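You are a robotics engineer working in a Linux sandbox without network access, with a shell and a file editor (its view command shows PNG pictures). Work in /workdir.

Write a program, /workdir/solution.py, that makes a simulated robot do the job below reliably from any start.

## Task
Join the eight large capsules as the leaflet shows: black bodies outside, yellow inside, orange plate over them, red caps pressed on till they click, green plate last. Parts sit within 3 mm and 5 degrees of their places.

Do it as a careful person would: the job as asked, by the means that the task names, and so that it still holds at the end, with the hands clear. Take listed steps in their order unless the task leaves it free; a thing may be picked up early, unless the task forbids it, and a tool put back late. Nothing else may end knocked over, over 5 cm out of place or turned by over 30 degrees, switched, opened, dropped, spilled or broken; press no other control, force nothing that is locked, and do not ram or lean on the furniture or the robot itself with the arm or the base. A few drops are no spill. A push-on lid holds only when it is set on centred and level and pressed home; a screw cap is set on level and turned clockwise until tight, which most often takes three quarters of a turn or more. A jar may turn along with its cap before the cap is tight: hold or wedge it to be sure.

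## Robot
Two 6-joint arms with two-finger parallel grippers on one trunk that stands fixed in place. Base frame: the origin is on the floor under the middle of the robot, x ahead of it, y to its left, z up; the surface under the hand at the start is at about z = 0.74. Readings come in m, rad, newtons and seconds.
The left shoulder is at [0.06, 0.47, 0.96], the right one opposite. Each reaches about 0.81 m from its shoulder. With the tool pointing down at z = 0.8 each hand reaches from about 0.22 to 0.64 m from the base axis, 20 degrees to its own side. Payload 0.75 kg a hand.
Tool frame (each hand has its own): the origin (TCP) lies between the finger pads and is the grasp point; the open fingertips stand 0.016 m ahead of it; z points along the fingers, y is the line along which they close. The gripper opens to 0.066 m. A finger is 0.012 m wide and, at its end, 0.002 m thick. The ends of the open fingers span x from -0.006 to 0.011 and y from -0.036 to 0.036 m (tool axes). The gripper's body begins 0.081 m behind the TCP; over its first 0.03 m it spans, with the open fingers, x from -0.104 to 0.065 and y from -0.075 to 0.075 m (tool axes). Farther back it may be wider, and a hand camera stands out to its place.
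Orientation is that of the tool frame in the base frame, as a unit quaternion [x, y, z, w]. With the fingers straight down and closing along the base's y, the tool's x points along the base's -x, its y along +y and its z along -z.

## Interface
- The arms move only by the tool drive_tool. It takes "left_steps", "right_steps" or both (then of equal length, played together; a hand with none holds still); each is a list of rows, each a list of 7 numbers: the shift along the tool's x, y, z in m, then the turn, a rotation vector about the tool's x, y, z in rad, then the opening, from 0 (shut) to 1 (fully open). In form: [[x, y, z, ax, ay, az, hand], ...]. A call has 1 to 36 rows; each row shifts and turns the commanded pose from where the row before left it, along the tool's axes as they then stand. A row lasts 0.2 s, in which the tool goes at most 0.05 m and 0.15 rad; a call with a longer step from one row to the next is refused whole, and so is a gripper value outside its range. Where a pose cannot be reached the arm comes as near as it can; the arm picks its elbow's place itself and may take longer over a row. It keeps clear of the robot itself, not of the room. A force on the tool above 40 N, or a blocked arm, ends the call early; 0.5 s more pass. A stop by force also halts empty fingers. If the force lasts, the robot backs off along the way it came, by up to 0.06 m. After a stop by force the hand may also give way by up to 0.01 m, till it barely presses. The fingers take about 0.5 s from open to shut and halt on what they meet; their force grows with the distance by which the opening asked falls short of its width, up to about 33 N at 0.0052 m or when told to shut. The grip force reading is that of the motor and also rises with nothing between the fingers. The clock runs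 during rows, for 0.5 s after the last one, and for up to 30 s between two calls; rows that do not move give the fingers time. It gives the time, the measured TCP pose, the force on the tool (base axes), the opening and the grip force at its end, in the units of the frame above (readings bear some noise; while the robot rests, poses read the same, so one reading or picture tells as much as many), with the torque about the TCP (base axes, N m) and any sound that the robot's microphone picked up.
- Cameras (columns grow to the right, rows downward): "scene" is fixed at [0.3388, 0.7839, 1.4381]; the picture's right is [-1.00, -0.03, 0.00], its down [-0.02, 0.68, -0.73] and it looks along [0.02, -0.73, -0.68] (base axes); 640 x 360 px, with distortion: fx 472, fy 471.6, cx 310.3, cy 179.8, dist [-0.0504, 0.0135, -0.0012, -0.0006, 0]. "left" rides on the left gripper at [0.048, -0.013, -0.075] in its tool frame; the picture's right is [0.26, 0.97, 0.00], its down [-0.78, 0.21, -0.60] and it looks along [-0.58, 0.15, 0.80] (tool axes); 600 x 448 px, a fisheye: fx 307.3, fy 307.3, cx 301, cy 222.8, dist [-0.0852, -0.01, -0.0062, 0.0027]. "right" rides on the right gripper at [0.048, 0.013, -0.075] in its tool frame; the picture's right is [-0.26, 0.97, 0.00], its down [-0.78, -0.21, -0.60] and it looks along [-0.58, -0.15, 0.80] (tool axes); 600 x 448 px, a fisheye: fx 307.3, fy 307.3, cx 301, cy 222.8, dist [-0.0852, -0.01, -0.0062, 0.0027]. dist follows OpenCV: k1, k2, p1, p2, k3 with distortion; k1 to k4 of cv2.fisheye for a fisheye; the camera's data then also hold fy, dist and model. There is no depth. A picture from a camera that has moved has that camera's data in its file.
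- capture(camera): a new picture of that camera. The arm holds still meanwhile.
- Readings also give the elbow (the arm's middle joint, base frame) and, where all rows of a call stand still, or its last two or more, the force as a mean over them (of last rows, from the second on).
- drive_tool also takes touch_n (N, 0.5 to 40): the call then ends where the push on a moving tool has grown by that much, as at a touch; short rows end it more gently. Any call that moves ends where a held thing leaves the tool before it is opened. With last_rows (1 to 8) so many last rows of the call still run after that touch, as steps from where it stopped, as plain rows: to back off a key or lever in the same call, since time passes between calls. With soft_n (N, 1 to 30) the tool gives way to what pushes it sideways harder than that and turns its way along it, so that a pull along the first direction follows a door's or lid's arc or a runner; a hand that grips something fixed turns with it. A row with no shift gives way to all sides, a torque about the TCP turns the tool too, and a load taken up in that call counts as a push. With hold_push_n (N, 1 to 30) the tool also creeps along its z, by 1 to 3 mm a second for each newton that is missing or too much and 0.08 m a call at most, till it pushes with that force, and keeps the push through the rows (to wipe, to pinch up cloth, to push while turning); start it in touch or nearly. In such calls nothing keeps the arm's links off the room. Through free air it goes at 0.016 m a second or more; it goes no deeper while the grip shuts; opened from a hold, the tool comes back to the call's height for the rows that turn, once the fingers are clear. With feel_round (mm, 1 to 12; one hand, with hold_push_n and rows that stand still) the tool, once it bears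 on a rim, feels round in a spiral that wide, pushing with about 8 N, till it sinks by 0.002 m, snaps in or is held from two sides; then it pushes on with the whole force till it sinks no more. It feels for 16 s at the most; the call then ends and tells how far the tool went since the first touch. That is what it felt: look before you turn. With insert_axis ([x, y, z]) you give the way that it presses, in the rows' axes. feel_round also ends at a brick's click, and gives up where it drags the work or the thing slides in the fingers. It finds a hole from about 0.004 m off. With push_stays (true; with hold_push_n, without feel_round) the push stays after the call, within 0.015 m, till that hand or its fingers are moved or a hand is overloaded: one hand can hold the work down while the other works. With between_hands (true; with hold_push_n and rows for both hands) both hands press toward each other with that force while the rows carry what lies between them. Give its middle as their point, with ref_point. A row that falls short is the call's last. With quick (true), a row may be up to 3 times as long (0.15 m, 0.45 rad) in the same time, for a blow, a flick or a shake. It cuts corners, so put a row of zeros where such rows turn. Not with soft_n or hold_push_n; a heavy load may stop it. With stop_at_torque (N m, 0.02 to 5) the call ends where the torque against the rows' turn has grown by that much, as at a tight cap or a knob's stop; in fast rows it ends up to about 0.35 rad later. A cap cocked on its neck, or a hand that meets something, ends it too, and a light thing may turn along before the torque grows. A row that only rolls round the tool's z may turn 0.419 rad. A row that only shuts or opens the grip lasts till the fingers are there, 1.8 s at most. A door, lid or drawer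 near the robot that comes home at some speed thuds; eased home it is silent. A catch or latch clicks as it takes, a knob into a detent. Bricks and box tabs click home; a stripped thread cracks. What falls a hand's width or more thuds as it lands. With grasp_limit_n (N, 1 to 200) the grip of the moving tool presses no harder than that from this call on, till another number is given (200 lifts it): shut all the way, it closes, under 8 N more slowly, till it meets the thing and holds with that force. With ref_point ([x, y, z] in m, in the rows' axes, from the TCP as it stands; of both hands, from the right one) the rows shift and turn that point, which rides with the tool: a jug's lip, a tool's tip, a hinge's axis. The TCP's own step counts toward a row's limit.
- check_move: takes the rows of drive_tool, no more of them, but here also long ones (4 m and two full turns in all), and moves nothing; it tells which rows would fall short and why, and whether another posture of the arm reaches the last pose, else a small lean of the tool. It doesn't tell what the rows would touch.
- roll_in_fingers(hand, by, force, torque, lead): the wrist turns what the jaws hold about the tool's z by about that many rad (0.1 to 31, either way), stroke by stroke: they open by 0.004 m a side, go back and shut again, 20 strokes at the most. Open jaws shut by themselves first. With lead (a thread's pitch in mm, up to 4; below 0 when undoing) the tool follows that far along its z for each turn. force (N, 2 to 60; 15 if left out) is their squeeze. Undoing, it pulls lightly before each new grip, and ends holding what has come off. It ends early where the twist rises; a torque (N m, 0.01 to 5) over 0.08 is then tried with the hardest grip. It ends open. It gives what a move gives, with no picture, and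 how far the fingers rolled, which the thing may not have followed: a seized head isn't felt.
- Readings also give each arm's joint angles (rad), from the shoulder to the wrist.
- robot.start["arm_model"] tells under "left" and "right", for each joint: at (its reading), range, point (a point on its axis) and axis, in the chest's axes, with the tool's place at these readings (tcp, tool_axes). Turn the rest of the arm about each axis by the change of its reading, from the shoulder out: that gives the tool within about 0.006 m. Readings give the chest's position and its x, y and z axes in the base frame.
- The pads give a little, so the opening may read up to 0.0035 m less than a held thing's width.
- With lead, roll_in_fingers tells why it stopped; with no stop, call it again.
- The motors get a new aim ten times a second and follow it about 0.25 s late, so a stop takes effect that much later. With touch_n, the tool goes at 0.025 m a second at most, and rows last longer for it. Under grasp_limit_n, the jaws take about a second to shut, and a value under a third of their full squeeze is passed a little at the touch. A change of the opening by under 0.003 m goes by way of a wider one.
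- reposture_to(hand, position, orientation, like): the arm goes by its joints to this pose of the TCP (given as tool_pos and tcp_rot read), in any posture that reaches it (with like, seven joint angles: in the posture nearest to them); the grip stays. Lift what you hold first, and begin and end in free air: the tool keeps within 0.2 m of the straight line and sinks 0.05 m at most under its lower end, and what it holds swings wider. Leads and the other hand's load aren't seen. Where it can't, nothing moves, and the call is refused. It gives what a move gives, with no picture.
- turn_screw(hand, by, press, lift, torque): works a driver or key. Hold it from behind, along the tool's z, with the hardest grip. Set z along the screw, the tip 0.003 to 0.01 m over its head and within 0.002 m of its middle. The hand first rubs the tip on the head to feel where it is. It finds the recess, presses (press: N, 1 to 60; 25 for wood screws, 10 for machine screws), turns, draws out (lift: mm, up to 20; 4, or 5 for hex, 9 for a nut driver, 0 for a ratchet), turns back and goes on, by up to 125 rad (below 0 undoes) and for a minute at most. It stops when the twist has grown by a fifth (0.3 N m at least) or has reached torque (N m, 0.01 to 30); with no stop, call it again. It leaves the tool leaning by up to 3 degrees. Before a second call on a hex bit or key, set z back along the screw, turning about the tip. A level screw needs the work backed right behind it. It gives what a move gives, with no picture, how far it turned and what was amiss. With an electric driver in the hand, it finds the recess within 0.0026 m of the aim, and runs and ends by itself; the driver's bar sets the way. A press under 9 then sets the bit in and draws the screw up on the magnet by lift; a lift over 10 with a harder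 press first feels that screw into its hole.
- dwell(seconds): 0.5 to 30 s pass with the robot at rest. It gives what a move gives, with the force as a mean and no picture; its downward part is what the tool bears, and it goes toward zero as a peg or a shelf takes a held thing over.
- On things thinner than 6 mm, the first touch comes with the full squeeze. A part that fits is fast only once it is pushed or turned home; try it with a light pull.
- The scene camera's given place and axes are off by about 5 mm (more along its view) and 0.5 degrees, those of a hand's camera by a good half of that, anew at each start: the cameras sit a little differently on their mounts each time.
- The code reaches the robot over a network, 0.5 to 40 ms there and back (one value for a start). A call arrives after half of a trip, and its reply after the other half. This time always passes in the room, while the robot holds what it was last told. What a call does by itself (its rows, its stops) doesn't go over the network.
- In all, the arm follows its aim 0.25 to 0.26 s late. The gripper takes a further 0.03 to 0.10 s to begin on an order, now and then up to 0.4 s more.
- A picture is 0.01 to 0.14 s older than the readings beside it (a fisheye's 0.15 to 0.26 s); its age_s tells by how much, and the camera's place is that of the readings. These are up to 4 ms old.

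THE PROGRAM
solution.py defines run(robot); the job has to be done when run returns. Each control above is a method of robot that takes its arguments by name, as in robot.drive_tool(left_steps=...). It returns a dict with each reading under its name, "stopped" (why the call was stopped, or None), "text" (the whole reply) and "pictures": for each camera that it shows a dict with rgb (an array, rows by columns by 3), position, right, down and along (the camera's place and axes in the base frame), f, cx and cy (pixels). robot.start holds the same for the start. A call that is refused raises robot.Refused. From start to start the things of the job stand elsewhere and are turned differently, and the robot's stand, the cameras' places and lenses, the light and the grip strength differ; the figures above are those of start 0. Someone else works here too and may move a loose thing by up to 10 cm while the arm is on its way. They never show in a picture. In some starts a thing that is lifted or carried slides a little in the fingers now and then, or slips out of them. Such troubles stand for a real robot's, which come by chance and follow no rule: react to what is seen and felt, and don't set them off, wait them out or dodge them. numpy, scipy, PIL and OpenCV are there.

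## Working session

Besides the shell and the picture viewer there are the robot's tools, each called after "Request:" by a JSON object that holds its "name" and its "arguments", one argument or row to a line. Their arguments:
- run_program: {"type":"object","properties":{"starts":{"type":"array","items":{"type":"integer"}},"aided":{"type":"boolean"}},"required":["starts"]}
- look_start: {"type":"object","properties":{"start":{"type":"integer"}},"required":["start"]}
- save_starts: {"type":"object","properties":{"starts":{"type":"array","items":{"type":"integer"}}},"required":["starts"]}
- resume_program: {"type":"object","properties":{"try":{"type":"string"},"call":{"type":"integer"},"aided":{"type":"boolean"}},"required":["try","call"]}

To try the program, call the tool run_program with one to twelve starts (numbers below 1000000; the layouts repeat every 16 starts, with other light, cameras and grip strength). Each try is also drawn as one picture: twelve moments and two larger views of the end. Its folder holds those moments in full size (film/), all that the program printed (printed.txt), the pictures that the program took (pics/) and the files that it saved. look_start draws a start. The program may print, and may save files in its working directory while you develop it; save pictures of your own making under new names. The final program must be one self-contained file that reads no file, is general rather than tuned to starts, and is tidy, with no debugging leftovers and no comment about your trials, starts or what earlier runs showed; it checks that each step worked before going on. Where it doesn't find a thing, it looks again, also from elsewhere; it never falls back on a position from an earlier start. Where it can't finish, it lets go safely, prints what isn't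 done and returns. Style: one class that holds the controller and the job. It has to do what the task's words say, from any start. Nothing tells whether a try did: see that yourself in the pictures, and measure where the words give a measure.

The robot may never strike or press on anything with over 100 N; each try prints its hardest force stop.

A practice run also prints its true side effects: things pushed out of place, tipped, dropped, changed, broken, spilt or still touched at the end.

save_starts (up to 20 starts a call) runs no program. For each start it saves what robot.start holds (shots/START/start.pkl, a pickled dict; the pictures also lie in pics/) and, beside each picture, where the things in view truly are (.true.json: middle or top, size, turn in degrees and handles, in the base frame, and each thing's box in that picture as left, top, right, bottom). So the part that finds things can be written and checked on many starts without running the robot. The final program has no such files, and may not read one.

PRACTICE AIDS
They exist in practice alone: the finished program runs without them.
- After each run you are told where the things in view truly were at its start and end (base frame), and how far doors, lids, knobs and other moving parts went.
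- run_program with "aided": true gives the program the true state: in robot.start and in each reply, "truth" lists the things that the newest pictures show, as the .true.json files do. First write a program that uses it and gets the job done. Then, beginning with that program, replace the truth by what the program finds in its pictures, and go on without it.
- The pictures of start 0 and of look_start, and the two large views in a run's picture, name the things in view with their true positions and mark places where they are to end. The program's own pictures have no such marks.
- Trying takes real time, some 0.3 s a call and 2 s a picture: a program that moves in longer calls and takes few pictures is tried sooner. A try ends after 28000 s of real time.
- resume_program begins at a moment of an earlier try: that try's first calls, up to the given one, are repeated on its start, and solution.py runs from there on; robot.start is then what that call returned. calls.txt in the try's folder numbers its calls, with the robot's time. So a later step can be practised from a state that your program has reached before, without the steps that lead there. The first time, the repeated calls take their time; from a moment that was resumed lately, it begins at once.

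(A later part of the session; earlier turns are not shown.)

Request:
{"name": "run_program", "arguments": {
  "starts": [204,205,206,207,208,209,210,211,212,213,214,215]
}}

```text
start 204: the program ran to its end; ended at 1297 s after 785 calls; force stops 0; side effects: none; picture: runs/039_start204/film.png
truly, at the start (base frame, m): large charcoal capsule body middle [0.346, 0.355, 0.769], turned 46.0 degrees; large turmeric capsule body middle [0.451, 0.073, 0.769], turned -105.0 degrees; large turmeric capsule body middle [0.608, 0.235, 0.769], turned 158.0 degrees; large charcoal capsule body middle [0.44, -0.07, 0.769], turned 12.0 degrees; large charcoal capsule body middle [0.334, 0.391, 0.757], turned 33.0 degrees; large turmeric capsule body middle [0.373, -0.061, 0.769], turned -159.0 degrees; large turmeric capsule body middle [0.454, 0.253, 0.769], turned -26.0 degrees; large charcoal capsule body middle [0.455, 0.135, 0.769], turned 4.0 degrees; large middle plate middle [0.395, 0.06, 0.767], turned -90.0 degrees; large capping plate middle [0.622, 0.023, 0.758], turned 91.0 degrees; large red cap middle [0.302, -0.179, 0.75], turned -36.0 degrees; large red cap middle [0.297, 0.178, 0.75], turned 66.0 degrees; large red cap middle [0.453, 0.104, 0.762], turned -89.0 degrees; large red cap middle [0.655, -0.226, 0.75], turned -157.0 degrees; large red cap middle [0.549, -0.125, 0.762], turned 15.0 degrees; large red cap middle [0.347, -0.239, 0.762], turned -23.0 degrees
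truly, at the end (base frame, m): large middle plate middle [0.52, 0.06, 0.781], turned -90.0 degrees; large capping plate middle [0.52, 0.061, 0.79], turned 90.0 degrees; large red cap middle [0.506, 0.006, 0.795], turned 166.0 degrees; large red cap middle [0.534, 0.078, 0.795], turned -97.0 degrees; large red cap middle [0.534, 0.006, 0.795], turned -135.0 degrees; large red cap middle [0.535, 0.114, 0.795], turned -14.0 degrees; large red cap middle [0.534, 0.042, 0.795], turned -55.0 degrees; large red cap middle [0.507, 0.042, 0.795], turned 134.0 degrees; large red cap middle [0.507, 0.114, 0.795], turned -170.0 degrees; large red cap middle [0.506, 0.078, 0.795], turned 161.0 degrees; cloth tray middle [0.425, -0.775, 0.762], turned -90.0 degrees; green t-shirt middle [0.471, 0.8, 0.77], its own corners (two of the hem, then the upper outer ends) [[0.371, 0.816, 0.746], [0.515, 0.882, 0.753], [0.513, 0.854, 0.745], [0.391, 0.758, 0.745]], the middle of its top edge [0.506, 0.781, 0.754], 22% lying open
setback: the red part has moved
done

start 205: the program ran to its end; ended at 1555 s after 947 calls; force stops 0; side effects: none; picture: runs/039_start205/film.png
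truly, at the start (base frame, m): large charcoal capsule body middle [0.299, 0.067, 0.747], turned 95.0 degrees; large turmeric capsule body middle [0.375, 0.259, 0.757], turned -71.0 degrees; large turmeric capsule body middle [0.33, -0.006, 0.769], turned 63.0 degrees; large charcoal capsule body middle [0.578, 0.202, 0.769], turned 56.0 degrees; large charcoal capsule body middle [0.516, 0.285, 0.757], turned -176.0 degrees; large turmeric capsule body middle [0.459, -0.23, 0.769], turned 51.0 degrees; large turmeric capsule body middle [0.557, 0.114, 0.769], turned -20.0 degrees; large charcoal capsule body middle [0.562, 0.047, 0.769], turned -87.0 degrees; large middle plate middle [0.395, -0.09, 0.767], turned -90.0 degrees; large capping plate middle [0.578, -0.435, 0.756], turned -75.0 degrees; large red cap middle [0.306, -0.276, 0.75], turned 44.0 degrees; large red cap middle [0.389, -0.469, 0.75], turned -107.0 degrees; large red cap middle [0.453, -0.101, 0.762], turned 178.0 degrees; large red cap middle [0.34, -0.298, 0.762], turned 78.0 degrees; large red cap middle [0.594, 0.01, 0.762], turned 19.0 degrees; large red cap middle [0.467, -0.357, 0.762], turned 99.0 degrees
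truly, at the end (base frame, m): large charcoal capsule body middle [0.506, -0.144, 0.781], turned -35.0 degrees; large turmeric capsule body middle [0.506, -0.108, 0.781], turned -85.0 degrees; large charcoal capsule body middle [0.534, -0.036, 0.781], turned 95.0 degrees; large charcoal capsule body middle [0.506, -0.036, 0.781], turned -53.0 degrees; large turmeric capsule body middle [0.534, -0.108, 0.781], turned -86.0 degrees; large turmeric capsule body middle [0.534, -0.072, 0.781], turned 17.0 degrees; large charcoal capsule body middle [0.534, -0.144, 0.781], turned 169.0 degrees; large middle plate middle [0.52, -0.09, 0.781], turned -90.0 degrees; large capping plate middle [0.52, -0.09, 0.79], turned -90.0 degrees; large red cap middle [0.506, -0.108, 0.795], turned -42.0 degrees; large red cap middle [0.534, -0.108, 0.795], turned -173.0 degrees; large red cap middle [0.534, -0.036, 0.795], turned -111.0 degrees; large red cap middle [0.534, -0.144, 0.795], turned -111.0 degrees; large red cap middle [0.534, -0.072, 0.795], turned -64.0 degrees; large red cap middle [0.506, -0.036, 0.795], turned 18.0 degrees; large red cap middle [0.506, -0.072, 0.795], turned -172.0 degrees
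setback: the red part has moved
setback: the right arm was stopped: stopped in row 8 (right hand): the held thing left the tool; the commanded pose is now the measured one
setback: the green part is not in the right hand
done

start 206: the program ran to its end; ended at 1679 s after 1029 calls; force stops 0; side effects: none; picture: runs/039_start206/film.png
truly, at the start (base frame, m): large charcoal capsule body middle [0.42, 0.225, 0.769], turned -6.0 degrees; large turmeric capsule body middle [0.677, 0.223, 0.769], turned -146.0 degrees; large turmeric capsule body middle [0.618, 0.172, 0.769], turned -42.0 degrees; large charcoal capsule body middle [0.673, -0.051, 0.769], turned 77.0 degrees; large charcoal capsule body middle [0.382, 0.252, 0.769], turned 57.0 degrees; large turmeric capsule body middle [0.504, 0.218, 0.769], turned -100.0 degrees; large turmeric capsule body middle [0.358, -0.027, 0.757], turned 90.0 degrees; large charcoal capsule body middle [0.391, 0.295, 0.769], turned -84.0 degrees; large middle plate middle [0.445, 0.01, 0.767], turned -90.0 degrees; large capping plate middle [0.511, -0.398, 0.746], turned -7.0 degrees; large red cap middle [0.425, -0.263, 0.762], turned 143.0 degrees; large red cap middle [0.379, -0.323, 0.75], turned 156.0 degrees; large red cap middle [0.538, -0.282, 0.762], turned -137.0 degrees; large red cap middle [0.687, -0.124, 0.762], turned 162.0 degrees; large red cap middle [0.61, -0.256, 0.762], turned 141.0 degrees; large red cap middle [0.469, -0.138, 0.762], turned -127.0 degrees
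truly, at the end (base frame, m): large middle plate middle [0.57, 0.01, 0.781], turned -90.0 degrees; large capping plate middle [0.57, 0.01, 0.79], turned -90.0 degrees; large red cap middle [0.556, -0.008, 0.795], turned -36.0 degrees; large red cap middle [0.556, 0.029, 0.795], turned -84.0 degrees; large red cap middle [0.557, -0.044, 0.795], turned 167.0 degrees; large red cap middle [0.585, -0.044, 0.795], turned -156.0 degrees; large red cap middle [0.584, 0.028, 0.795], turned 163.0 degrees; large red cap middle [0.584, -0.008, 0.795], turned 176.0 degrees; large red cap middle [0.584, 0.064, 0.795], turned 36.0 degrees; large red cap middle [0.556, 0.064, 0.795], turned -53.0 degrees; green t-shirt middle [0.521, 0.75, 0.77], its own corners (two of the hem, then the upper outer ends) [[0.421, 0.766, 0.746], [0.565, 0.832, 0.753], [0.563, 0.804, 0.745], [0.441, 0.708, 0.745]], the middle of its top edge [0.556, 0.731, 0.754], 22% lying open; cloth tray middle [0.475, -0.825, 0.762], turned -90.0 degrees
setback: there is no way to take the red part
setback: the red part sits badly in the hand
setback: the red part does not go into its place
done

start 207: the program ran to its end; ended at 1110 s after 700 calls; force stops 0; side effects: none; picture: runs/039_start207/film.png
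truly, at the start (base frame, m): large charcoal capsule body middle [0.584, 0.239, 0.769], turned -62.0 degrees; large turmeric capsule body middle [0.368, 0.354, 0.757], turned 51.0 degrees; large turmeric capsule body middle [0.355, 0.208, 0.769], turned -9.0 degrees; large charcoal capsule body middle [0.353, 0.141, 0.769], turned -89.0 degrees; large charcoal capsule body middle [0.314, 0.021, 0.757], turned 141.0 degrees; large turmeric capsule body middle [0.524, 0.362, 0.757], turned -180.0 degrees; large turmeric capsule body middle [0.457, 0.359, 0.757], turned -41.0 degrees; large charcoal capsule body middle [0.584, 0.169, 0.769], turned 37.0 degrees; large middle plate middle [0.395, 0.01, 0.767], turned -90.0 degrees; large capping plate middle [0.61, -0.203, 0.77], turned -90.0 degrees; large red cap middle [0.326, -0.242, 0.762], turned 59.0 degrees; large red cap middle [0.465, -0.156, 0.762], turned -165.0 degrees; large red cap middle [0.359, -0.304, 0.762], turned -104.0 degrees; large red cap middle [0.303, -0.177, 0.75], turned -155.0 degrees; large red cap middle [0.593, -0.053, 0.762], turned 25.0 degrees; large red cap middle [0.536, -0.362, 0.75], turned -43.0 degrees
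truly, at the end (base frame, m): large charcoal capsule body middle [0.534, 0.065, 0.781], turned -168.0 degrees; large turmeric capsule body middle [0.506, 0.029, 0.781], turned -134.0 degrees; large turmeric capsule body middle [0.534, -0.007, 0.781], turned -171.0 degrees; large charcoal capsule body middle [0.507, 0.065, 0.781], turned 144.0 degrees; large charcoal capsule body middle [0.506, -0.043, 0.781], turned 5.0 degrees; large turmeric capsule body middle [0.535, 0.029, 0.781], turned -12.0 degrees; large turmeric capsule body middle [0.506, -0.008, 0.781], turned 126.0 degrees; large charcoal capsule body middle [0.534, -0.043, 0.781], turned 0.0 degrees; large middle plate middle [0.52, 0.01, 0.781], turned -90.0 degrees; large capping plate middle [0.52, 0.01, 0.79], turned -90.0 degrees; large red cap middle [0.506, -0.008, 0.795], turned -143.0 degrees; large red cap middle [0.535, 0.029, 0.795], turned -82.0 degrees; large red cap middle [0.506, 0.029, 0.795], turned 60.0 degrees; large red cap middle [0.534, 0.065, 0.795], turned 48.0 degrees; large red cap middle [0.534, -0.043, 0.795], turned 7.0 degrees; large red cap middle [0.507, 0.065, 0.795], turned -154.0 degrees
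done

start 208: the program ran to its end; ended at 1143 s after 751 calls; force stops 0; side effects: none; picture: runs/039_start208/film.png
truly, at the start (base frame, m): large charcoal capsule body middle [0.464, 0.371, 0.757], turned 73.0 degrees; large turmeric capsule body middle [0.247, 0.027, 0.757], turned -11.0 degrees; large turmeric capsule body middle [0.278, 0.096, 0.769], turned -41.0 degrees; large charcoal capsule body middle [0.501, 0.209, 0.769], turned -117.0 degrees; large charcoal capsule body middle [0.338, 0.333, 0.757], turned 119.0 degrees; large turmeric capsule body middle [0.258, 0.229, 0.757], turned 29.0 degrees; large turmeric capsule body middle [0.517, 0.335, 0.757], turned 127.0 degrees; large charcoal capsule body middle [0.548, 0.153, 0.769], turned -35.0 degrees; large middle plate middle [0.345, 0.01, 0.767], turned -90.0 degrees; large capping plate middle [0.56, -0.203, 0.77], turned -90.0 degrees; large red cap middle [0.626, -0.261, 0.75], turned 163.0 degrees; large red cap middle [0.421, -0.246, 0.762], turned 117.0 degrees; large red cap middle [0.404, -0.192, 0.762], turned 146.0 degrees; large red cap middle [0.506, -0.346, 0.75], turned 20.0 degrees; large red cap middle [0.58, 0.057, 0.762], turned 12.0 degrees; large red cap middle [0.568, 0.016, 0.762], turned -108.0 degrees
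truly, at the end (base frame, m): large charcoal capsule body middle [0.455, 0.064, 0.781], turned -79.0 degrees; large turmeric capsule body middle [0.457, 0.029, 0.781], turned -45.0 degrees; large middle plate middle [0.47, 0.01, 0.781], turned -90.0 degrees; large capping plate middle [0.47, 0.01, 0.79], turned -90.0 degrees; large red cap middle [0.457, 0.029, 0.795], turned -159.0 degrees; large red cap middle [0.457, -0.007, 0.795], turned -103.0 degrees; large red cap middle [0.456, -0.044, 0.795], turned -50.0 degrees; large red cap middle [0.455, 0.064, 0.795], turned -122.0 degrees; large red cap middle [0.485, 0.028, 0.795], turned 86.0 degrees; large red cap middle [0.485, -0.008, 0.795], turned -74.0 degrees; large red cap middle [0.485, 0.063, 0.795], turned -61.0 degrees; large red cap middle [0.484, -0.044, 0.795], turned -45.0 degrees; green t-shirt middle [0.421, 0.75, 0.77], its own corners (two of the hem, then the upper outer ends) [[0.32, 0.766, 0.746], [0.464, 0.832, 0.753], [0.462, 0.805, 0.745], [0.341, 0.709, 0.745]], the middle of its top edge [0.455, 0.731, 0.754], 22% lying open; cloth tray middle [0.375, -0.825, 0.762], turned -90.0 degrees; washing basket middle [0.417, 0.875, 0.77], turned -90.0 degrees
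done

start 209: the program ran to its end; ended at 1298 s after 788 calls; force stops 0; side effects: none; picture: runs/039_start209/film.png
truly, at the start (base frame, m): large charcoal capsule body middle [0.596, 0.068, 0.769], turned -8.0 degrees; large turmeric capsule body middle [0.585, 0.435, 0.757], turned 60.0 degrees; large turmeric capsule body middle [0.351, 0.29, 0.769], turned 10.0 degrees; large charcoal capsule body middle [0.599, 0.164, 0.769], turned 12.0 degrees; large charcoal capsule body middle [0.546, 0.288, 0.769], turned -51.0 degrees; large turmeric capsule body middle [0.311, 0.346, 0.757], turned -76.0 degrees; large turmeric capsule body middle [0.356, 0.248, 0.769], turned -113.0 degrees; large charcoal capsule body middle [0.613, 0.254, 0.769], turned -103.0 degrees; large middle plate middle [0.395, 0.11, 0.767], turned -90.0 degrees; large capping plate middle [0.578, -0.214, 0.756], turned -179.0 degrees; large red cap middle [0.312, -0.119, 0.75], turned -145.0 degrees; large red cap middle [0.39, -0.055, 0.762], turned 61.0 degrees; large red cap middle [0.597, -0.108, 0.762], turned 79.0 degrees; large red cap middle [0.451, 0.041, 0.762], turned 157.0 degrees; large red cap middle [0.556, -0.062, 0.762], turned 7.0 degrees; large red cap middle [0.33, 0.088, 0.762], turned 160.0 degrees
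truly, at the end (base frame, m): large middle plate middle [0.52, 0.11, 0.781], turned 90.0 degrees; large capping plate middle [0.52, 0.11, 0.79], turned 90.0 degrees; large red cap middle [0.506, 0.165, 0.795], turned -14.0 degrees; large red cap middle [0.506, 0.056, 0.795], turned 15.0 degrees; large red cap middle [0.507, 0.091, 0.795], turned -129.0 degrees; large red cap middle [0.535, 0.093, 0.795], turned 157.0 degrees; large red cap middle [0.534, 0.128, 0.795], turned 156.0 degrees; large red cap middle [0.534, 0.164, 0.795], turned -39.0 degrees; large red cap middle [0.506, 0.128, 0.795], turned -1.0 degrees; large red cap middle [0.534, 0.056, 0.795], turned 84.0 degrees; cloth tray middle [0.425, -0.725, 0.762], turned -90.0 degrees; green t-shirt middle [0.471, 0.85, 0.77], its own corners (two of the hem, then the upper outer ends) [[0.371, 0.866, 0.746], [0.515, 0.932, 0.753], [0.513, 0.904, 0.745], [0.391, 0.808, 0.745]], the middle of its top edge [0.506, 0.831, 0.754], 22% lying open
done

start 210: the program ran to its end; ended at 1177 s after 741 calls; force stops 0; side effects: none; picture: runs/039_start210/film.png
truly, at the start (base frame, m): large charcoal capsule body middle [0.601, -0.073, 0.769], turned 148.0 degrees; large turmeric capsule body middle [0.339, 0.172, 0.769], turned -14.0 degrees; large turmeric capsule body middle [0.555, 0.094, 0.769], turned 157.0 degrees; large charcoal capsule body middle [0.312, -0.186, 0.757], turned -72.0 degrees; large charcoal capsule body middle [0.542, 0.257, 0.769], turned -80.0 degrees; large turmeric capsule body middle [0.555, -0.19, 0.769], turned 78.0 degrees; large turmeric capsule body middle [0.314, -0.137, 0.757], turned 2.0 degrees; large charcoal capsule body middle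 [0.614, 0.183, 0.769], turned 32.0 degrees; large middle plate middle [0.395, -0.04, 0.767], turned -90.0 degrees; large capping plate middle [0.61, -0.253, 0.77], turned -90.0 degrees; large red cap middle [0.309, -0.055, 0.75], turned -10.0 degrees; large red cap middle [0.397, -0.208, 0.762], turned -25.0 degrees; large red cap middle [0.473, -0.318, 0.762], turned -147.0 degrees; large red cap middle [0.463, -0.221, 0.762], turned 82.0 degrees; large red cap middle [0.339, 0.062, 0.762], turned -78.0 degrees; large red cap middle [0.295, -0.017, 0.75], turned 85.0 degrees
truly, at the end (base frame, m): large charcoal capsule body middle [0.535, -0.093, 0.781], turned -168.0 degrees; large turmeric capsule body middle [0.506, -0.022, 0.781], turned -178.0 degrees; large turmeric capsule body middle [0.535, -0.021, 0.781], turned -146.0 degrees; large charcoal capsule body middle [0.505, -0.094, 0.781], turned 61.0 degrees; large charcoal capsule body middle [0.507, 0.014, 0.781], turned -171.0 degrees; large turmeric capsule body middle [0.534, -0.058, 0.781], turned 94.0 degrees; large turmeric capsule body middle [0.506, -0.058, 0.781], turned 162.0 degrees; large charcoal capsule body middle [0.535, 0.015, 0.781], turned 12.0 degrees; large middle plate middle [0.52, -0.04, 0.781], turned -90.0 degrees; large capping plate middle [0.52, -0.04, 0.79], turned -90.0 degrees; large red cap middle [0.535, 0.015, 0.795], turned -168.0 degrees; large red cap middle [0.534, -0.058, 0.795], turned 149.0 degrees; large red cap middle [0.506, -0.058, 0.795], turned 74.0 degrees; large red cap middle [0.535, -0.093, 0.795], turned -107.0 degrees; large red cap middle [0.535, -0.021, 0.795], turned -143.0 degrees; large red cap middle [0.505, -0.093, 0.795], turned -72.0 degrees
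done

start 211: the program ran to its end; ended at 1325 s after 787 calls; force stops 0; side effects: none; picture: runs/039_start211/film.png
truly, at the start (base frame, m): large charcoal capsule body middle [0.515, 0.214, 0.769], turned -45.0 degrees; large turmeric capsule body middle [0.567, 0.076, 0.769], turned 161.0 degrees; large turmeric capsule body middle [0.607, -0.031, 0.757], turned 9.0 degrees; large charcoal capsule body middle [0.55, 0.221, 0.769], turned 56.0 degrees; large charcoal capsule body middle [0.28, 0.074, 0.769], turned -102.0 degrees; large turmeric capsule body middle [0.572, 0.018, 0.769], turned 146.0 degrees; large turmeric capsule body middle [0.316, 0.296, 0.769], turned 111.0 degrees; large charcoal capsule body middle [0.279, 0.12, 0.769], turned -129.0 degrees; large middle plate middle [0.345, 0.01, 0.767], turned -90.0 degrees; large capping plate middle [0.493, -0.326, 0.756], turned 84.0 degrees; large red cap middle [0.639, -0.107, 0.749], turned -155.0 degrees; large red cap middle [0.247, -0.036, 0.75], turned -133.0 degrees; large red cap middle [0.312, -0.144, 0.762], turned 127.0 degrees; large red cap middle [0.394, -0.142, 0.762], turned -140.0 degrees; large red cap middle [0.539, -0.025, 0.762], turned -83.0 degrees; large red cap middle [0.398, -0.097, 0.762], turned -168.0 degrees
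truly, at the end (base frame, m): large charcoal capsule body middle [0.484, -0.044, 0.781], turned 64.0 degrees; large middle plate middle [0.47, 0.01, 0.781], turned -90.0 degrees; large capping plate middle [0.47, 0.011, 0.79], turned -90.0 degrees; large red cap middle [0.484, 0.064, 0.795], turned 82.0 degrees; large red cap middle [0.456, -0.008, 0.795], turned 38.0 degrees; large red cap middle [0.457, -0.044, 0.795], turned -81.0 degrees; large red cap middle [0.485, 0.029, 0.795], turned 130.0 degrees; large red cap middle [0.484, -0.044, 0.795], turned -10.0 degrees; large red cap middle [0.485, -0.007, 0.795], turned 31.0 degrees; large red cap middle [0.456, 0.065, 0.795], turned 47.0 degrees; large red cap middle [0.456, 0.029, 0.795], turned -2.0 degrees; green t-shirt middle [0.421, 0.75, 0.77], its own corners (two of the hem, then the upper outer ends) [[0.32, 0.766, 0.746], [0.464, 0.832, 0.753], [0.462, 0.805, 0.745], [0.341, 0.709, 0.745]], the middle of its top edge [0.455, 0.731, 0.754], 22% lying open; cloth tray middle [0.375, -0.825, 0.762], turned -90.0 degrees; washing basket middle [0.417, 0.875, 0.77], turned -90.0 degrees
done

start 212: the program ran to its end; ended at 1246 s after 753 calls; force stops 0; side effects: none; picture: runs/039_start212/film.png
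truly, at the start (base frame, m): large charcoal capsule body middle [0.346, 0.161, 0.769], turned -79.0 degrees; large turmeric capsule body middle [0.36, 0.125, 0.769], turned 170.0 degrees; large turmeric capsule body middle [0.655, -0.078, 0.757], turned -61.0 degrees; large charcoal capsule body middle [0.327, 0.052, 0.769], turned 27.0 degrees; large charcoal capsule body middle [0.329, -0.025, 0.769], turned 157.0 degrees; large turmeric capsule body middle [0.607, 0.228, 0.769], turned -31.0 degrees; large turmeric capsule body middle [0.445, -0.023, 0.769], turned -93.0 degrees; large charcoal capsule body middle [0.547, 0.165, 0.769], turned -9.0 degrees; large middle plate middle [0.395, -0.04, 0.767], turned -90.0 degrees; large capping plate middle [0.61, -0.253, 0.77], turned -90.0 degrees; large red cap middle [0.367, -0.35, 0.762], turned -170.0 degrees; large red cap middle [0.617, -0.029, 0.762], turned 89.0 degrees; large red cap middle [0.41, -0.375, 0.75], turned 55.0 degrees; large red cap middle [0.424, -0.292, 0.762], turned -104.0 degrees; large red cap middle [0.519, -0.348, 0.762], turned -115.0 degrees; large red cap middle [0.541, -0.262, 0.762], turned 25.0 degrees
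truly, at the end (base frame, m): large charcoal capsule body middle [0.506, 0.015, 0.781], turned 142.0 degrees; large turmeric capsule body middle [0.507, -0.058, 0.781], turned 86.0 degrees; large turmeric capsule body middle [0.535, -0.021, 0.781], turned -31.0 degrees; large charcoal capsule body middle [0.507, -0.094, 0.781], turned -62.0 degrees; large charcoal capsule body middle [0.535, -0.094, 0.781], turned 56.0 degrees; large turmeric capsule body middle [0.506, -0.022, 0.781], turned -69.0 degrees; large turmeric capsule body middle [0.534, -0.058, 0.781], turned -102.0 degrees; large charcoal capsule body middle [0.534, 0.015, 0.781], turned -126.0 degrees; large middle plate middle [0.52, -0.04, 0.781], turned -90.0 degrees; large capping plate middle [0.52, -0.04, 0.79], turned -90.0 degrees; large red cap middle [0.507, -0.058, 0.795], turned 15.0 degrees; large red cap middle [0.535, -0.094, 0.795], turned 68.0 degrees; large red cap middle [0.506, 0.014, 0.795], turned 161.0 degrees; large red cap middle [0.534, 0.014, 0.795], turned -8.0 degrees; large red cap middle [0.507, -0.094, 0.795], turned 10.0 degrees; large red cap middle [0.535, -0.021, 0.795], turned 100.0 degrees
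setback: the yellow part is not where it was seen
done

start 213: the program ran to its end; ended at 1524 s after 921 calls; force stops 0; side effects: none; picture: runs/039_start213/film.png
truly, at the start (base frame, m): large charcoal capsule body middle [0.401, 0.443, 0.757], turned -132.0 degrees; large turmeric capsule body middle [0.409, 0.288, 0.769], turned 17.0 degrees; large turmeric capsule body middle [0.404, 0.409, 0.769], turned 78.0 degrees; large charcoal capsule body middle [0.601, 0.454, 0.757], turned 16.0 degrees; large charcoal capsule body middle [0.363, 0.255, 0.757], turned -157.0 degrees; large turmeric capsule body middle [0.462, 0.486, 0.757], turned 88.0 degrees; large turmeric capsule body middle [0.646, 0.262, 0.769], turned -17.0 degrees; large charcoal capsule body middle [0.686, 0.193, 0.769], turned 173.0 degrees; large middle plate middle [0.445, 0.11, 0.767], turned -90.0 degrees; large capping plate middle [0.66, -0.103, 0.77], turned -90.0 degrees; large red cap middle [0.438, -0.262, 0.749], turned 50.0 degrees; large red cap middle [0.694, 0.163, 0.762], turned -170.0 degrees; large red cap middle [0.421, -0.146, 0.762], turned -135.0 degrees; large red cap middle [0.609, -0.231, 0.75], turned 164.0 degrees; large red cap middle [0.494, 0.243, 0.762], turned 158.0 degrees; large red cap middle [0.516, -0.055, 0.762], turned -90.0 degrees
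truly, at the end (base frame, m): large middle plate middle [0.57, 0.11, 0.781], turned -90.0 degrees; large capping plate middle [0.57, 0.11, 0.79], turned -90.0 degrees; large red cap middle [0.556, 0.164, 0.795], turned -170.0 degrees; large red cap middle [0.584, 0.092, 0.795], turned -138.0 degrees; large red cap middle [0.556, 0.056, 0.795], turned -47.0 degrees; large red cap middle [0.557, 0.092, 0.795], turned -169.0 degrees; large red cap middle [0.584, 0.128, 0.795], turned 31.0 degrees; large red cap middle [0.584, 0.056, 0.795], turned -46.0 degrees; large red cap middle [0.584, 0.164, 0.795], turned 180.0 degrees; large red cap middle [0.556, 0.129, 0.795], turned 124.0 degrees; cloth tray middle [0.475, -0.725, 0.762], turned -90.0 degrees
done

start 214: the program ran to its end; ended at 1039 s after 648 calls; force stops 0; side effects: none; picture: runs/039_start214/film.png
truly, at the start (base frame, m): large charcoal capsule body middle [0.268, 0.079, 0.757], turned 38.0 degrees; large turmeric capsule body middle [0.549, 0.103, 0.769], turned -54.0 degrees; large turmeric capsule body middle [0.544, 0.206, 0.769], turned -28.0 degrees; large charcoal capsule body middle [0.395, 0.144, 0.769], turned 16.0 degrees; large charcoal capsule body middle [0.289, 0.254, 0.769], turned 24.0 degrees; large turmeric capsule body middle [0.497, 0.346, 0.757], turned 148.0 degrees; large turmeric capsule body middle [0.575, 0.0, 0.769], turned -128.0 degrees; large charcoal capsule body middle [0.279, 0.296, 0.769], turned 53.0 degrees; large middle plate middle [0.345, 0.01, 0.767], turned -90.0 degrees; large capping plate middle [0.56, -0.203, 0.77], turned -90.0 degrees; large red cap middle [0.401, -0.211, 0.762], turned -79.0 degrees; large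 red cap middle [0.645, -0.242, 0.75], turned -100.0 degrees; large red cap middle [0.283, -0.318, 0.75], turned 63.0 degrees; large red cap middle [0.489, -0.356, 0.75], turned 91.0 degrees; large red cap middle [0.393, -0.269, 0.762], turned 180.0 degrees; large red cap middle [0.331, -0.272, 0.762], turned 9.0 degrees
truly, at the end (base frame, m): large charcoal capsule body middle [0.484, 0.063, 0.781], turned -147.0 degrees; large turmeric capsule body middle [0.484, 0.028, 0.781], turned -95.0 degrees; large turmeric capsule body middle [0.457, -0.007, 0.781], turned -56.0 degrees; large charcoal capsule body middle [0.484, -0.045, 0.781], turned 128.0 degrees; large charcoal capsule body middle [0.457, -0.043, 0.781], turned -135.0 degrees; large turmeric capsule body middle [0.457, 0.028, 0.781], turned -44.0 degrees; large turmeric capsule body middle [0.485, -0.008, 0.781], turned 167.0 degrees; large charcoal capsule body middle [0.456, 0.064, 0.781], turned -87.0 degrees; large middle plate middle [0.47, 0.01, 0.781], turned -90.0 degrees; large capping plate middle [0.47, 0.01, 0.79], turned -90.0 degrees; large red cap middle [0.484, 0.028, 0.795], turned 79.0 degrees; large red cap middle [0.457, -0.007, 0.795], turned -78.0 degrees; large red cap middle [0.456, 0.064, 0.795], turned -163.0 degrees; large red cap middle [0.456, 0.028, 0.795], turned -97.0 degrees; large red cap middle [0.484, 0.063, 0.795], turned -31.0 degrees; large red cap middle [0.457, -0.043, 0.795], turned 166.0 degrees
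done

start 215: the program ran to its end; ended at 1242 s after 796 calls; force stops 0; side effects: none; picture: runs/039_start215/film.png
truly, at the start (base frame, m): large charcoal capsule body middle [0.5, 0.199, 0.769], turned -128.0 degrees; large turmeric capsule body middle [0.288, -0.066, 0.769], turned 27.0 degrees; large turmeric capsule body middle [0.545, -0.199, 0.769], turned -67.0 degrees; large charcoal capsule body middle [0.416, 0.169, 0.769], turned 141.0 degrees; large charcoal capsule body middle [0.392, 0.265, 0.757], turned -32.0 degrees; large turmeric capsule body middle [0.31, 0.079, 0.769], turned 175.0 degrees; large turmeric capsule body middle [0.387, -0.215, 0.769], turned -77.0 degrees; large charcoal capsule body middle [0.576, 0.095, 0.769], turned -140.0 degrees; large middle plate middle [0.345, -0.09, 0.767], turned -90.0 degrees; large capping plate middle [0.548, -0.466, 0.746], turned -12.0 degrees; large red cap middle [0.551, -0.076, 0.762], turned -113.0 degrees; large red cap middle [0.522, -0.362, 0.762], turned -45.0 degrees; large red cap middle [0.538, -0.315, 0.762], turned -36.0 degrees; large red cap middle [0.262, -0.184, 0.75], turned -97.0 degrees; large red cap middle [0.499, -0.234, 0.762], turned 9.0 degrees; large red cap middle [0.34, -0.428, 0.75], turned -22.0 degrees
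truly, at the end (base frame, m): large charcoal capsule body middle [0.456, -0.144, 0.781], turned 156.0 degrees; large turmeric capsule body middle [0.456, -0.108, 0.781], turned 98.0 degrees; large turmeric capsule body middle [0.485, -0.108, 0.781], turned -53.0 degrees; large charcoal capsule body middle [0.484, -0.035, 0.781], turned -99.0 degrees; large charcoal capsule body middle [0.456, -0.036, 0.781], turned 172.0 degrees; large turmeric capsule body middle [0.456, -0.072, 0.781], turned 103.0 degrees; large turmeric capsule body middle [0.484, -0.071, 0.781], turned 63.0 degrees; large charcoal capsule body middle [0.484, -0.144, 0.781], turned -20.0 degrees; large middle plate middle [0.469, -0.09, 0.781], turned 90.0 degrees; large capping plate middle [0.47, -0.089, 0.79], turned -90.0 degrees; large red cap middle [0.485, -0.108, 0.795], turned -104.0 degrees; large red cap middle [0.456, -0.072, 0.795], turned 123.0 degrees; large red cap middle [0.456, -0.144, 0.795], turned 2.0 degrees; large red cap middle [0.456, -0.108, 0.795], turned 109.0 degrees; large red cap middle [0.484, -0.144, 0.795], turned 87.0 degrees; large red cap middle [0.456, -0.036, 0.795], turned 101.0 degrees
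done
```

View /workdir/runs/039_start205/film.png

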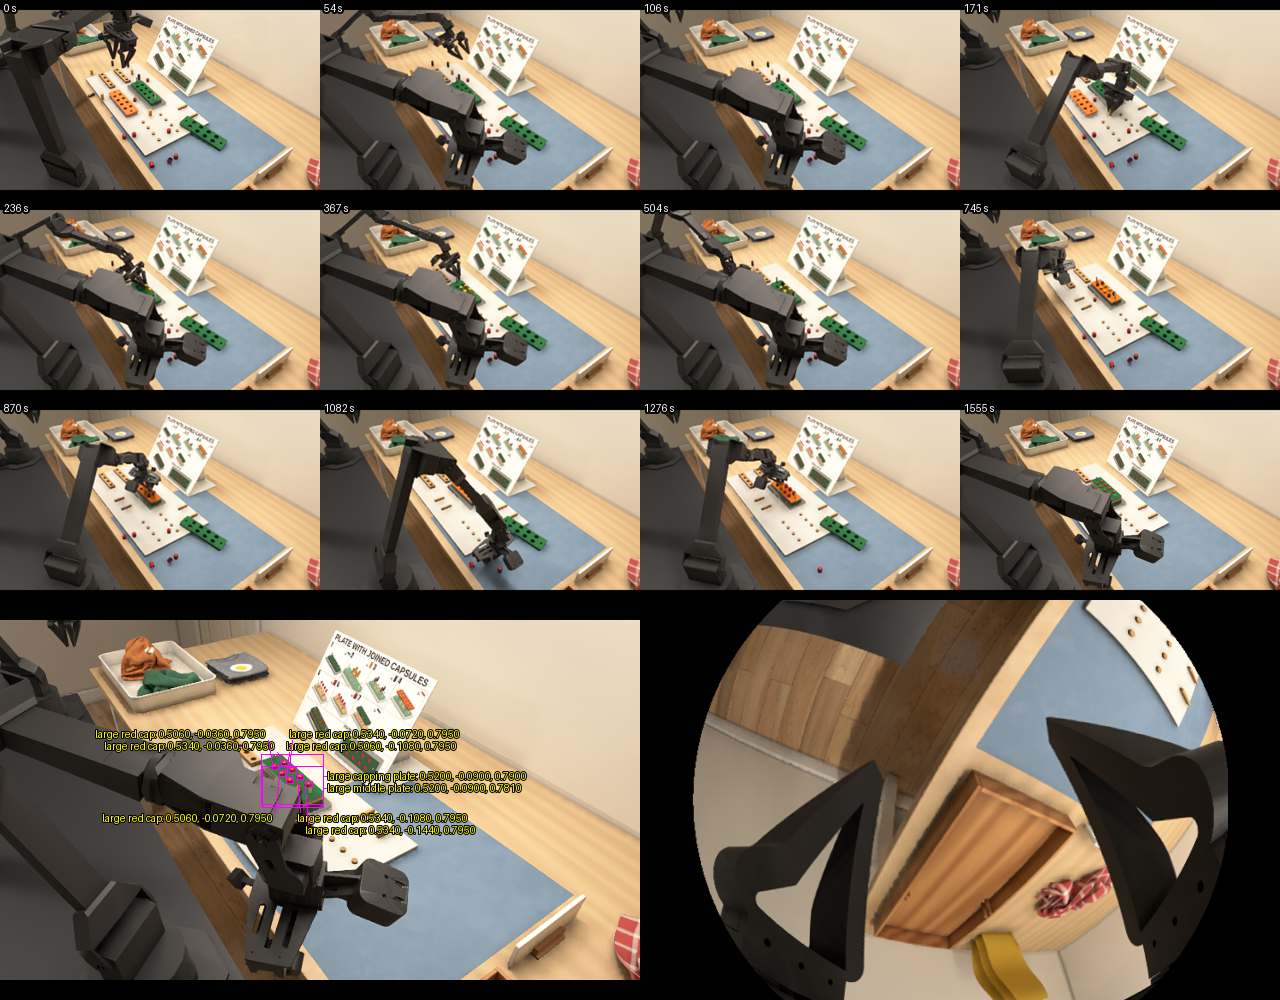

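```bash
cd /workdir; cp solution.py dev/fallback_039.py; ls runs/039_start205 runs/039_start205/film; ls runs/039_start205/pics | wc -l; grep -n -i "left the tool\|thud" runs/039_start2*/calls.txt | cut -c1-260 | head; tail -5 runs/039_start205/calls.txt | cut -c1-200
```

```text
runs/039_start205:
calls.txt
film
film.png
pics
printed.txt
solution.py

runs/039_start205/film:
00_0s.png
01_54s.png
02_106s.png
03_171s.png
04_236s.png
05_367s.png
06_504s.png
07_745s.png
08_870s.png
09_1082s.png
10_1276s.png
11_1555s.png
454
943 1544.5 s drive_tool
944 1547.0 s drive_tool
945 1547.0 s capture
946 1549.1 s drive_tool
947 1555.2 s drive_tool
```

```bash
cd /workdir; cat src/f_robot.py src/g_motion.py
```

```text
# ---------------------------------------------------------------------------------------------- the job

# Spreads of an arm's errors: joint offsets, place of its foot, tool offset, and a part that varies with posture.
ERROR_SPREAD = np.r_[0.015, 0.015, 0.02, 0.04, 0.04, 0.04, 0.012, 0.012, 0.003,
                     [0.001] * 3, [0.004] * 3, [0.0009] * 3, [0.002] * 3]
LOCAL = slice(15, 21)


# Room wanted round the hand, and what a pose costs that has less.
MARGINS = ((0.0, np.inf), (0.002, 2.5), (0.004, 0.7), (0.008, 0.25))
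# Places to look at on each arm's side when searching the table.
LOOKOUTS = ((-0.06, 0.08), (-0.06, 0.22), (0.03, 0.15), (0.06, 0.36), (-0.12, 0.38), (-0.16, 0.12), (0.1, 0.04), (0.14, 0.22))
# Offsets to try in turn when a thing does not enter its seat.
NUDGES = np.array([(0, 0), (0, 0), (1, 0), (-1, 0), (0, 1), (0, -1), (1.6, 1.6), (-1.6, -1.6), (1.6, -1.6), (-1.6, 1.6)]) * 1.2e-3
# Forces with which a thing is pressed home, one after the other, N.
PRESSES = (2, 4, 7, 10, 13)
# How far above its seat the green plate is safely on its pins.
SLIDE = 0.023
SPARE_ATTEMPTS = 24


class CapsuleJob:
    """Controls both arms and does the job. A step that does not work raises RuntimeError and is tried anew."""

    def __init__(self, robot):
        self.robot = robot
        self.reply = robot.start
        self.base = pose()
        self.arms = [self.new_arm(side) for side in ("left", "right")]
        self.working = None
        self.clicks = 0
        self.random = np.random.default_rng(0)
        self.things = []
        self.seated = {}
        self.last_place = np.zeros(3)
        self.unfound = dict.fromkeys(SHAPES, 0)
        self.evidence = {kind: np.zeros(TABLE_GRID.shape[:2], np.float32) for kind in PLATES}
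        self.ground = np.full(MAP_SHAPE, PIN_TOP, np.float32)
        self.floor = floor_levels()
        self.bare = np.zeros(len(LEAFLET_STRIP), bool)

    # ------------------------------------------------------------------------------------------ where an arm is

    def new_arm(self, side):
        model, mirror = self.reply["arm_model"][side], self.reply["arm_model"][side]["axis"][0][2]
        arm = SimpleNamespace(side=side, shoulder=np.add(self.reply["chest position"], model["point"][1]),
                              signs=np.array([mirror, 1, 1, mirror, 1, mirror]), opening=1.0, held=None,
                              errors=np.zeros(len(ERROR_SPREAD)), doubt=np.diag(ERROR_SPREAD ** 2),
                              sag=np.array([0, -0.01, 0, 0, 0, 0]), whites=[], measured=0)
        arm.joints = self.read_joints(arm)
        arm.aim, arm.order = chain(arm.shoulder, arm.joints)[0], arm.joints - arm.sag
        arm.mount = inverse(arm.aim) @ prepare(self.reply["pictures"][side]).camera
        arm.mount_doubt = np.diag([0.004] * 3 + [0.006] * 3) ** 2
        return arm

    def read_joints(self, arm):
        """The joint readings, refined by the finer reading of the tool's place."""
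        joints = np.delete(self.reply[arm.side + "_joint angles"], 2) * arm.signs
        slopes = jacobian(arm.shoulder, joints)[:3]
        miss = self.reply[arm.side + "_tool_pos"] - chain(arm.shoulder, joints)[0][:3, 3]
        return joints + slopes.T @ np.linalg.solve(slopes @ slopes.T + 0.02 * np.eye(3), miss)

    def tool(self, arm, joints=None, errors=None):
        """Where the tool truly is at these joint readings."""
        joints, errors = arm.joints if joints is None else joints, arm.errors if errors is None else errors
        tool = self.base @ chain(arm.shoulder, joints + errors[:6])[0] @ twist(errors[9:15])
        return pose(tool[:3, 3] + errors[6:9] + errors[15:18], turn_of(errors[18:]) @ tool[:3, :3])

    def joints_for(self, arm, tool):
        """The joint readings at which the tool is truly at these poses."""
        errors = arm.errors
        tool = pose(tool[..., :3, 3] - errors[6:9] - errors[15:18], turn_of(-errors[18:]) @ tool[..., :3, :3])
        return solve_joints(arm.shoulder, inverse(self.base) @ tool @ inverse(twist(errors[9:15]))) - errors[:6]

    def note_joints(self, arm):
        """Takes over the newest readings; what was learnt about the old posture fades."""
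        joints = self.read_joints(arm)
        keep = np.ones(len(ERROR_SPREAD))
        keep[LOCAL] = np.exp(-np.linalg.norm(joints - arm.joints) / 0.8)
        arm.joints, arm.errors = joints, arm.errors * keep
        arm.doubt = arm.doubt * np.outer(keep, keep) + np.diag((1 - keep ** 2) * ERROR_SPREAD ** 2)

    def hear(self, reply):
        self.clicks += bool(re.search(r"heard:.*(snap|click)", reply["text"]))
        return reply

    def take_picture(self, camera):
        return prepare(self.hear(self.robot.capture(camera=camera))["pictures"][camera])

    def hand_picture(self, arm):
        """A picture of the hand's camera with the fingers masked off."""
        picture, slices = self.take_picture(arm.side), finger_slices(self.reply[arm.side + "_finger_gap"])
        pieces = [np.vstack(pair) * [1, side, 1] for pair in zip(slices, slices[1:]) for side in (1, -1)]
        picture.free &= ~covered(picture.free.shape, [contour(project(picture, apply(inverse(arm.mount), piece))) for piece in pieces], 2)
        return picture

    def look(self, arm):
        """A picture of the hand's camera, whose true pose is measured on the fixture's edges."""
        picture = self.hand_picture(arm)
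        camera = picture.camera = self.tool(arm) @ arm.mount
        slopes = np.array([difference(camera, self.tool(arm, errors=arm.errors + step) @ arm.mount) / 1e-5
                           for step in 1e-5 * np.eye(len(arm.errors))]).T
        spread = np.linalg.cholesky(slopes @ arm.doubt @ slopes.T)
        bare = without(picture, self.things + self.carried(arm))
        found = search(bare, inverse(camera), rim_outline(LANDMARKS), spread, camera[:3, 3])
        if found.score >= 12 and found.share > 0.2:
            measured = inverse(twist(found.step, camera[:3, 3])) @ camera
            gain = arm.doubt @ np.linalg.solve(spread, slopes).T
            for _ in range(3):
                miss = difference(self.tool(arm) @ arm.mount, measured)
                arm.errors = arm.errors + gain @ np.linalg.solve(spread, miss)
            arm.doubt = arm.doubt - gain @ (np.eye(6) - np.linalg.inv(found.information)) @ gain.T
        picture.camera = bare.camera = self.tool(arm) @ arm.mount
        if picture.camera[2, 3] > BOARD + 0.2:
            arm.whites += board_colour(bare)
        add_colour_maps(picture, arm.whites)
        return picture

    def carried(self, arm):
        """What the hand holds, as a list, with its pose brought up to date."""
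        if arm.held:
            arm.held.pose = self.tool(arm) @ arm.in_hand
        return [arm.held] if arm.held else []

    def measure_mount(self, arm, picture):
        """Measures where the camera sits from the fingers in its picture."""
        spread, pivot = np.linalg.cholesky(arm.mount_doubt), arm.mount[:3, 3]
        found = best_fit(picture, inverse(arm.mount), finger_outline(arm.opening * FULL_GAP), spread, pivot,
                         lattice(*[(-1.5, 0, 1.5)] * 3, 0, 0, 0), blurs=(6, 4, 2.5, 1.5, 1, 0.8, 0.6), noise=0.6)
        if found.share > 0.65:
            arm.measured += 1
            arm.mount = inverse(twist(found.step, pivot)) @ arm.mount
            arm.mount_doubt = spread @ np.linalg.inv(found.information) @ spread.T

    def place_fixture(self, picture, tilt):
        """Searches the table for the fixture in a picture whose camera may be off by about that tilt."""
        outline = rim_outline(np.vstack([LANDMARKS, PLATES["orange"].edges + np.r_[PLATE_RESTS[0], REST_TOP + 0.003, [0] * 4]]))
        spread, pivot = np.diag([0.03, 0.03, 0.012, tilt, tilt, 0.08]), STEEL_TOP * UP
        guesses = [pose((x, y, 0)) for x in np.arange(0.38, 0.67, 0.07) for y in np.arange(-0.21, 0.22, 0.07)]
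        results = [search(picture, inverse(picture.camera) @ guess, outline, spread, pivot, 1500) for guess in guesses]
        found, guess = max(zip(results, guesses), key=lambda pair: pair[0].score)
        if found.share < 0.22 or found.score < 100:
            return False
        fixture = guess @ twist(found.step, pivot)
        middle = apply(fixture, pivot)
        self.base = inverse(pose(middle * [1, 1, 0], spin(2, np.arctan2(fixture[1, 0], fixture[0, 0]))))
        picture.camera = inverse(fixture) @ picture.camera
        return True

    # ------------------------------------------------------------------------------------------ moving an arm

    def drive(self, arm, orders, opening=None, **options):
        """Sends the motors' aim through these joint angles, a row each or more; True if nothing stopped it."""
        arm.opening = arm.opening if opening is None else opening
        rows = []
        for order in orders:
            goal = chain(arm.shoulder, np.minimum(order + arm.sag, AIM_HIGH))[0]
            step = difference(arm.aim, goal)
            count = int(max(np.linalg.norm(step[:3]) / 0.047, np.linalg.norm(step[3:]) / 0.14)) + 1
            for left in range(count, 0, -1):
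                step = inverse(arm.aim) @ goal
                row = np.round(np.r_[step[:3, 3], vector_of(step[:3, :3])] / left, 4)
                arm.aim = arm.aim @ twist(row)
                rows.append([*row.tolist(), float(arm.opening)])
        arm.order = orders[-1]
        for first in range(0, len(rows), 36):
            self.reply = self.hear(self.robot.drive_tool(**{arm.side + "_steps": rows[first:first + 36]}, **options))
            self.note_joints(arm)
            if self.reply["stopped"] or "out of reach" in self.reply["text"]:
                arm.order = arm.joints - arm.sag * bool(self.reply["stopped"])
                arm.aim = chain(arm.shoulder, arm.order + arm.sag)[0]
                return False
        return True

    def follow(self, arm, path, opening=None, rest=2, learn=0.5, ease=True):
        """Moves along a path of joint readings; each joint's aim leads by its friction, and eases off at the end."""
        orders, before, lead = [], arm.joints, np.zeros(6)
        for joints in path:
            moving = np.abs(joints - before) > LEAST_TURN
            lead = np.where(moving, np.sign(joints - before) * FRICTION, lead)
            before = np.where(moving, joints, before)
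            orders.append(joints + lead)
        if not self.drive(arm, orders + orders[-1:] * rest + [path[-1]] * ease, opening):
            raise RuntimeError(f"the {arm.side} arm was stopped: {self.reply['stopped'] or 'out of reach'}")
        change = learn * np.clip(path[-1] - arm.joints, -0.02, 0.02)
        arm.sag, arm.order = arm.sag + change, arm.order - change

    def reachable(self, arm, tools):
        """The joint readings for tool poses that have to be in reach."""
        joints = self.joints_for(arm, tools)
        if joint_room(joints).min() < -0.03:
            raise RuntimeError(f"the {arm.side} arm does not reach there")
        return joints

    def line(self, arm, tool, stride=0.012, **options):
        """Moves the tool straight to a pose."""
        start = self.tool(arm)
        step = difference(start, tool)
        count = int(max(np.linalg.norm(step[:3]), np.linalg.norm(step[3:]) * 0.2) / stride) + 1
        tools = np.array([twist(step * k / count, start[:3, 3]) @ start for k in range(1, count + 1)])
        self.follow(arm, self.reachable(arm, tools), **options)

    def settle(self, arm, tool, points, within, axis=UP):
        """Corrects the tool's pose till these points of it lie near the lines, along an axis, on which they should be.

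        A tool that stays well off to the same side is blocked; what was learnt from it does not hold.
        """
        sag, misses = arm.sag, []
        for slack in np.linspace(1, 2, 9):
            miss = apply(self.tool(arm), points) - apply(tool, points)
            aside = np.linalg.norm(miss - miss[:, 2:] * axis / axis[2], axis=1).max()
            if aside < within * slack and np.abs(miss[:, 2]).max() < 0.002 * slack and np.linalg.norm(difference(self.tool(arm), tool)[3:]) < 0.02 * slack:
                return
            misses.append(miss.mean(0))
            if len(misses) > 3 and (misses[-4:] @ unit(misses[-1]) > 0.004).all():
                arm.sag = sag
                raise RuntimeError(f"the {arm.side} hand is blocked")
            self.line(arm, tool)

    def bear_down(self, arm, force, shift):
        """Aims the soft joints so that the tool, shifted sideways by so much, presses straight down with this force."""
        joints = self.reachable(arm, shifted(self.tool(arm), shift * [1, 1, 0]))
        self.follow(arm, [joints - force * jacobian(arm.shoulder, joints)[2] / STIFFNESS], learn=0, ease=False)

    def upward_force(self, arm):
        return self.reply[arm.side + "_wrist_force"][2]

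    def swung(self, arm, joints, rise):
        """The joint angles after the shoulder alone has raised the tool by that much."""
        return joints + np.eye(6)[1] * rise / jacobian(arm.shoulder, joints)[2, 1]

    def above(self, arm, tool):
        """The pose over a tool pose from which the arm can travel."""
        wanted = np.clip(0.012 - clearance(self.skyline(), tool, self.carried_points(arm)), 0, 0.08)
        tools = shifted(tool, np.linspace(wanted, 0, 9)[:, None] * UP)
        return tools[np.argmax(joint_room(self.joints_for(arm, tools)) > -0.02)]

    def rise(self, arm):
        self.line(arm, self.above(arm, self.tool(arm)))

    def travel(self, arm, tool, gap=None):
        """Swings the arm by its joints to a pose in free air, lifting it over whatever is in the way."""
        start, goal = arm.joints, self.reachable(arm, tool)
        heights, points = self.skyline(), self.carried_points(arm)
        count = int(np.abs((goal - start) / [0.07, 0.07, 0.08, 0.11, 0.1, 0.13]).max()) + 3
        share = np.arange(1, count + 1)[:, None] / count
        ends = clearance(heights, np.array([self.tool(arm), tool]), points)
        wanted = np.minimum(0.018, np.minimum(ends[0] + share * 0.1, ends[1] + (1 - share) * 0.1))[:, 0] - 0.001
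        for lift in np.arange(0, 0.6, 0.03):
            path = start + (goal - start) * share - lift * np.sqrt(np.sin(np.pi * share).clip(0)) * np.eye(6)[1]
            if (clearance(heights, np.array([self.tool(arm, joints) for joints in path]), points) >= wanted).all():
                break
        else:
            raise RuntimeError(f"the {arm.side} arm has no free way")
        opening = None if gap is None else gap / FULL_GAP
        self.follow(arm, np.vstack([path[:-1], path[-2] * 0.3 + goal * 0.7, goal]), opening, learn=0.3)

    def grip(self, arm, gap, rest=1, **options):
        """Sets the fingers' gap with the arm at rest."""
        self.drive(arm, [arm.order] * rest, min(gap / FULL_GAP, 1), **options)

    def park(self, arm):
        self.travel(arm, self.tool(arm, np.array([0.8 * np.sign(arm.shoulder[1]), -0.48, 2.24, 0, 1.4, 0])))

    def use(self, arm):
        """Only one arm is over the table at a time."""
        if self.working not in (None, arm.side):
            self.park(next(other for other in self.arms if other is not arm))
        self.working = arm.side
```

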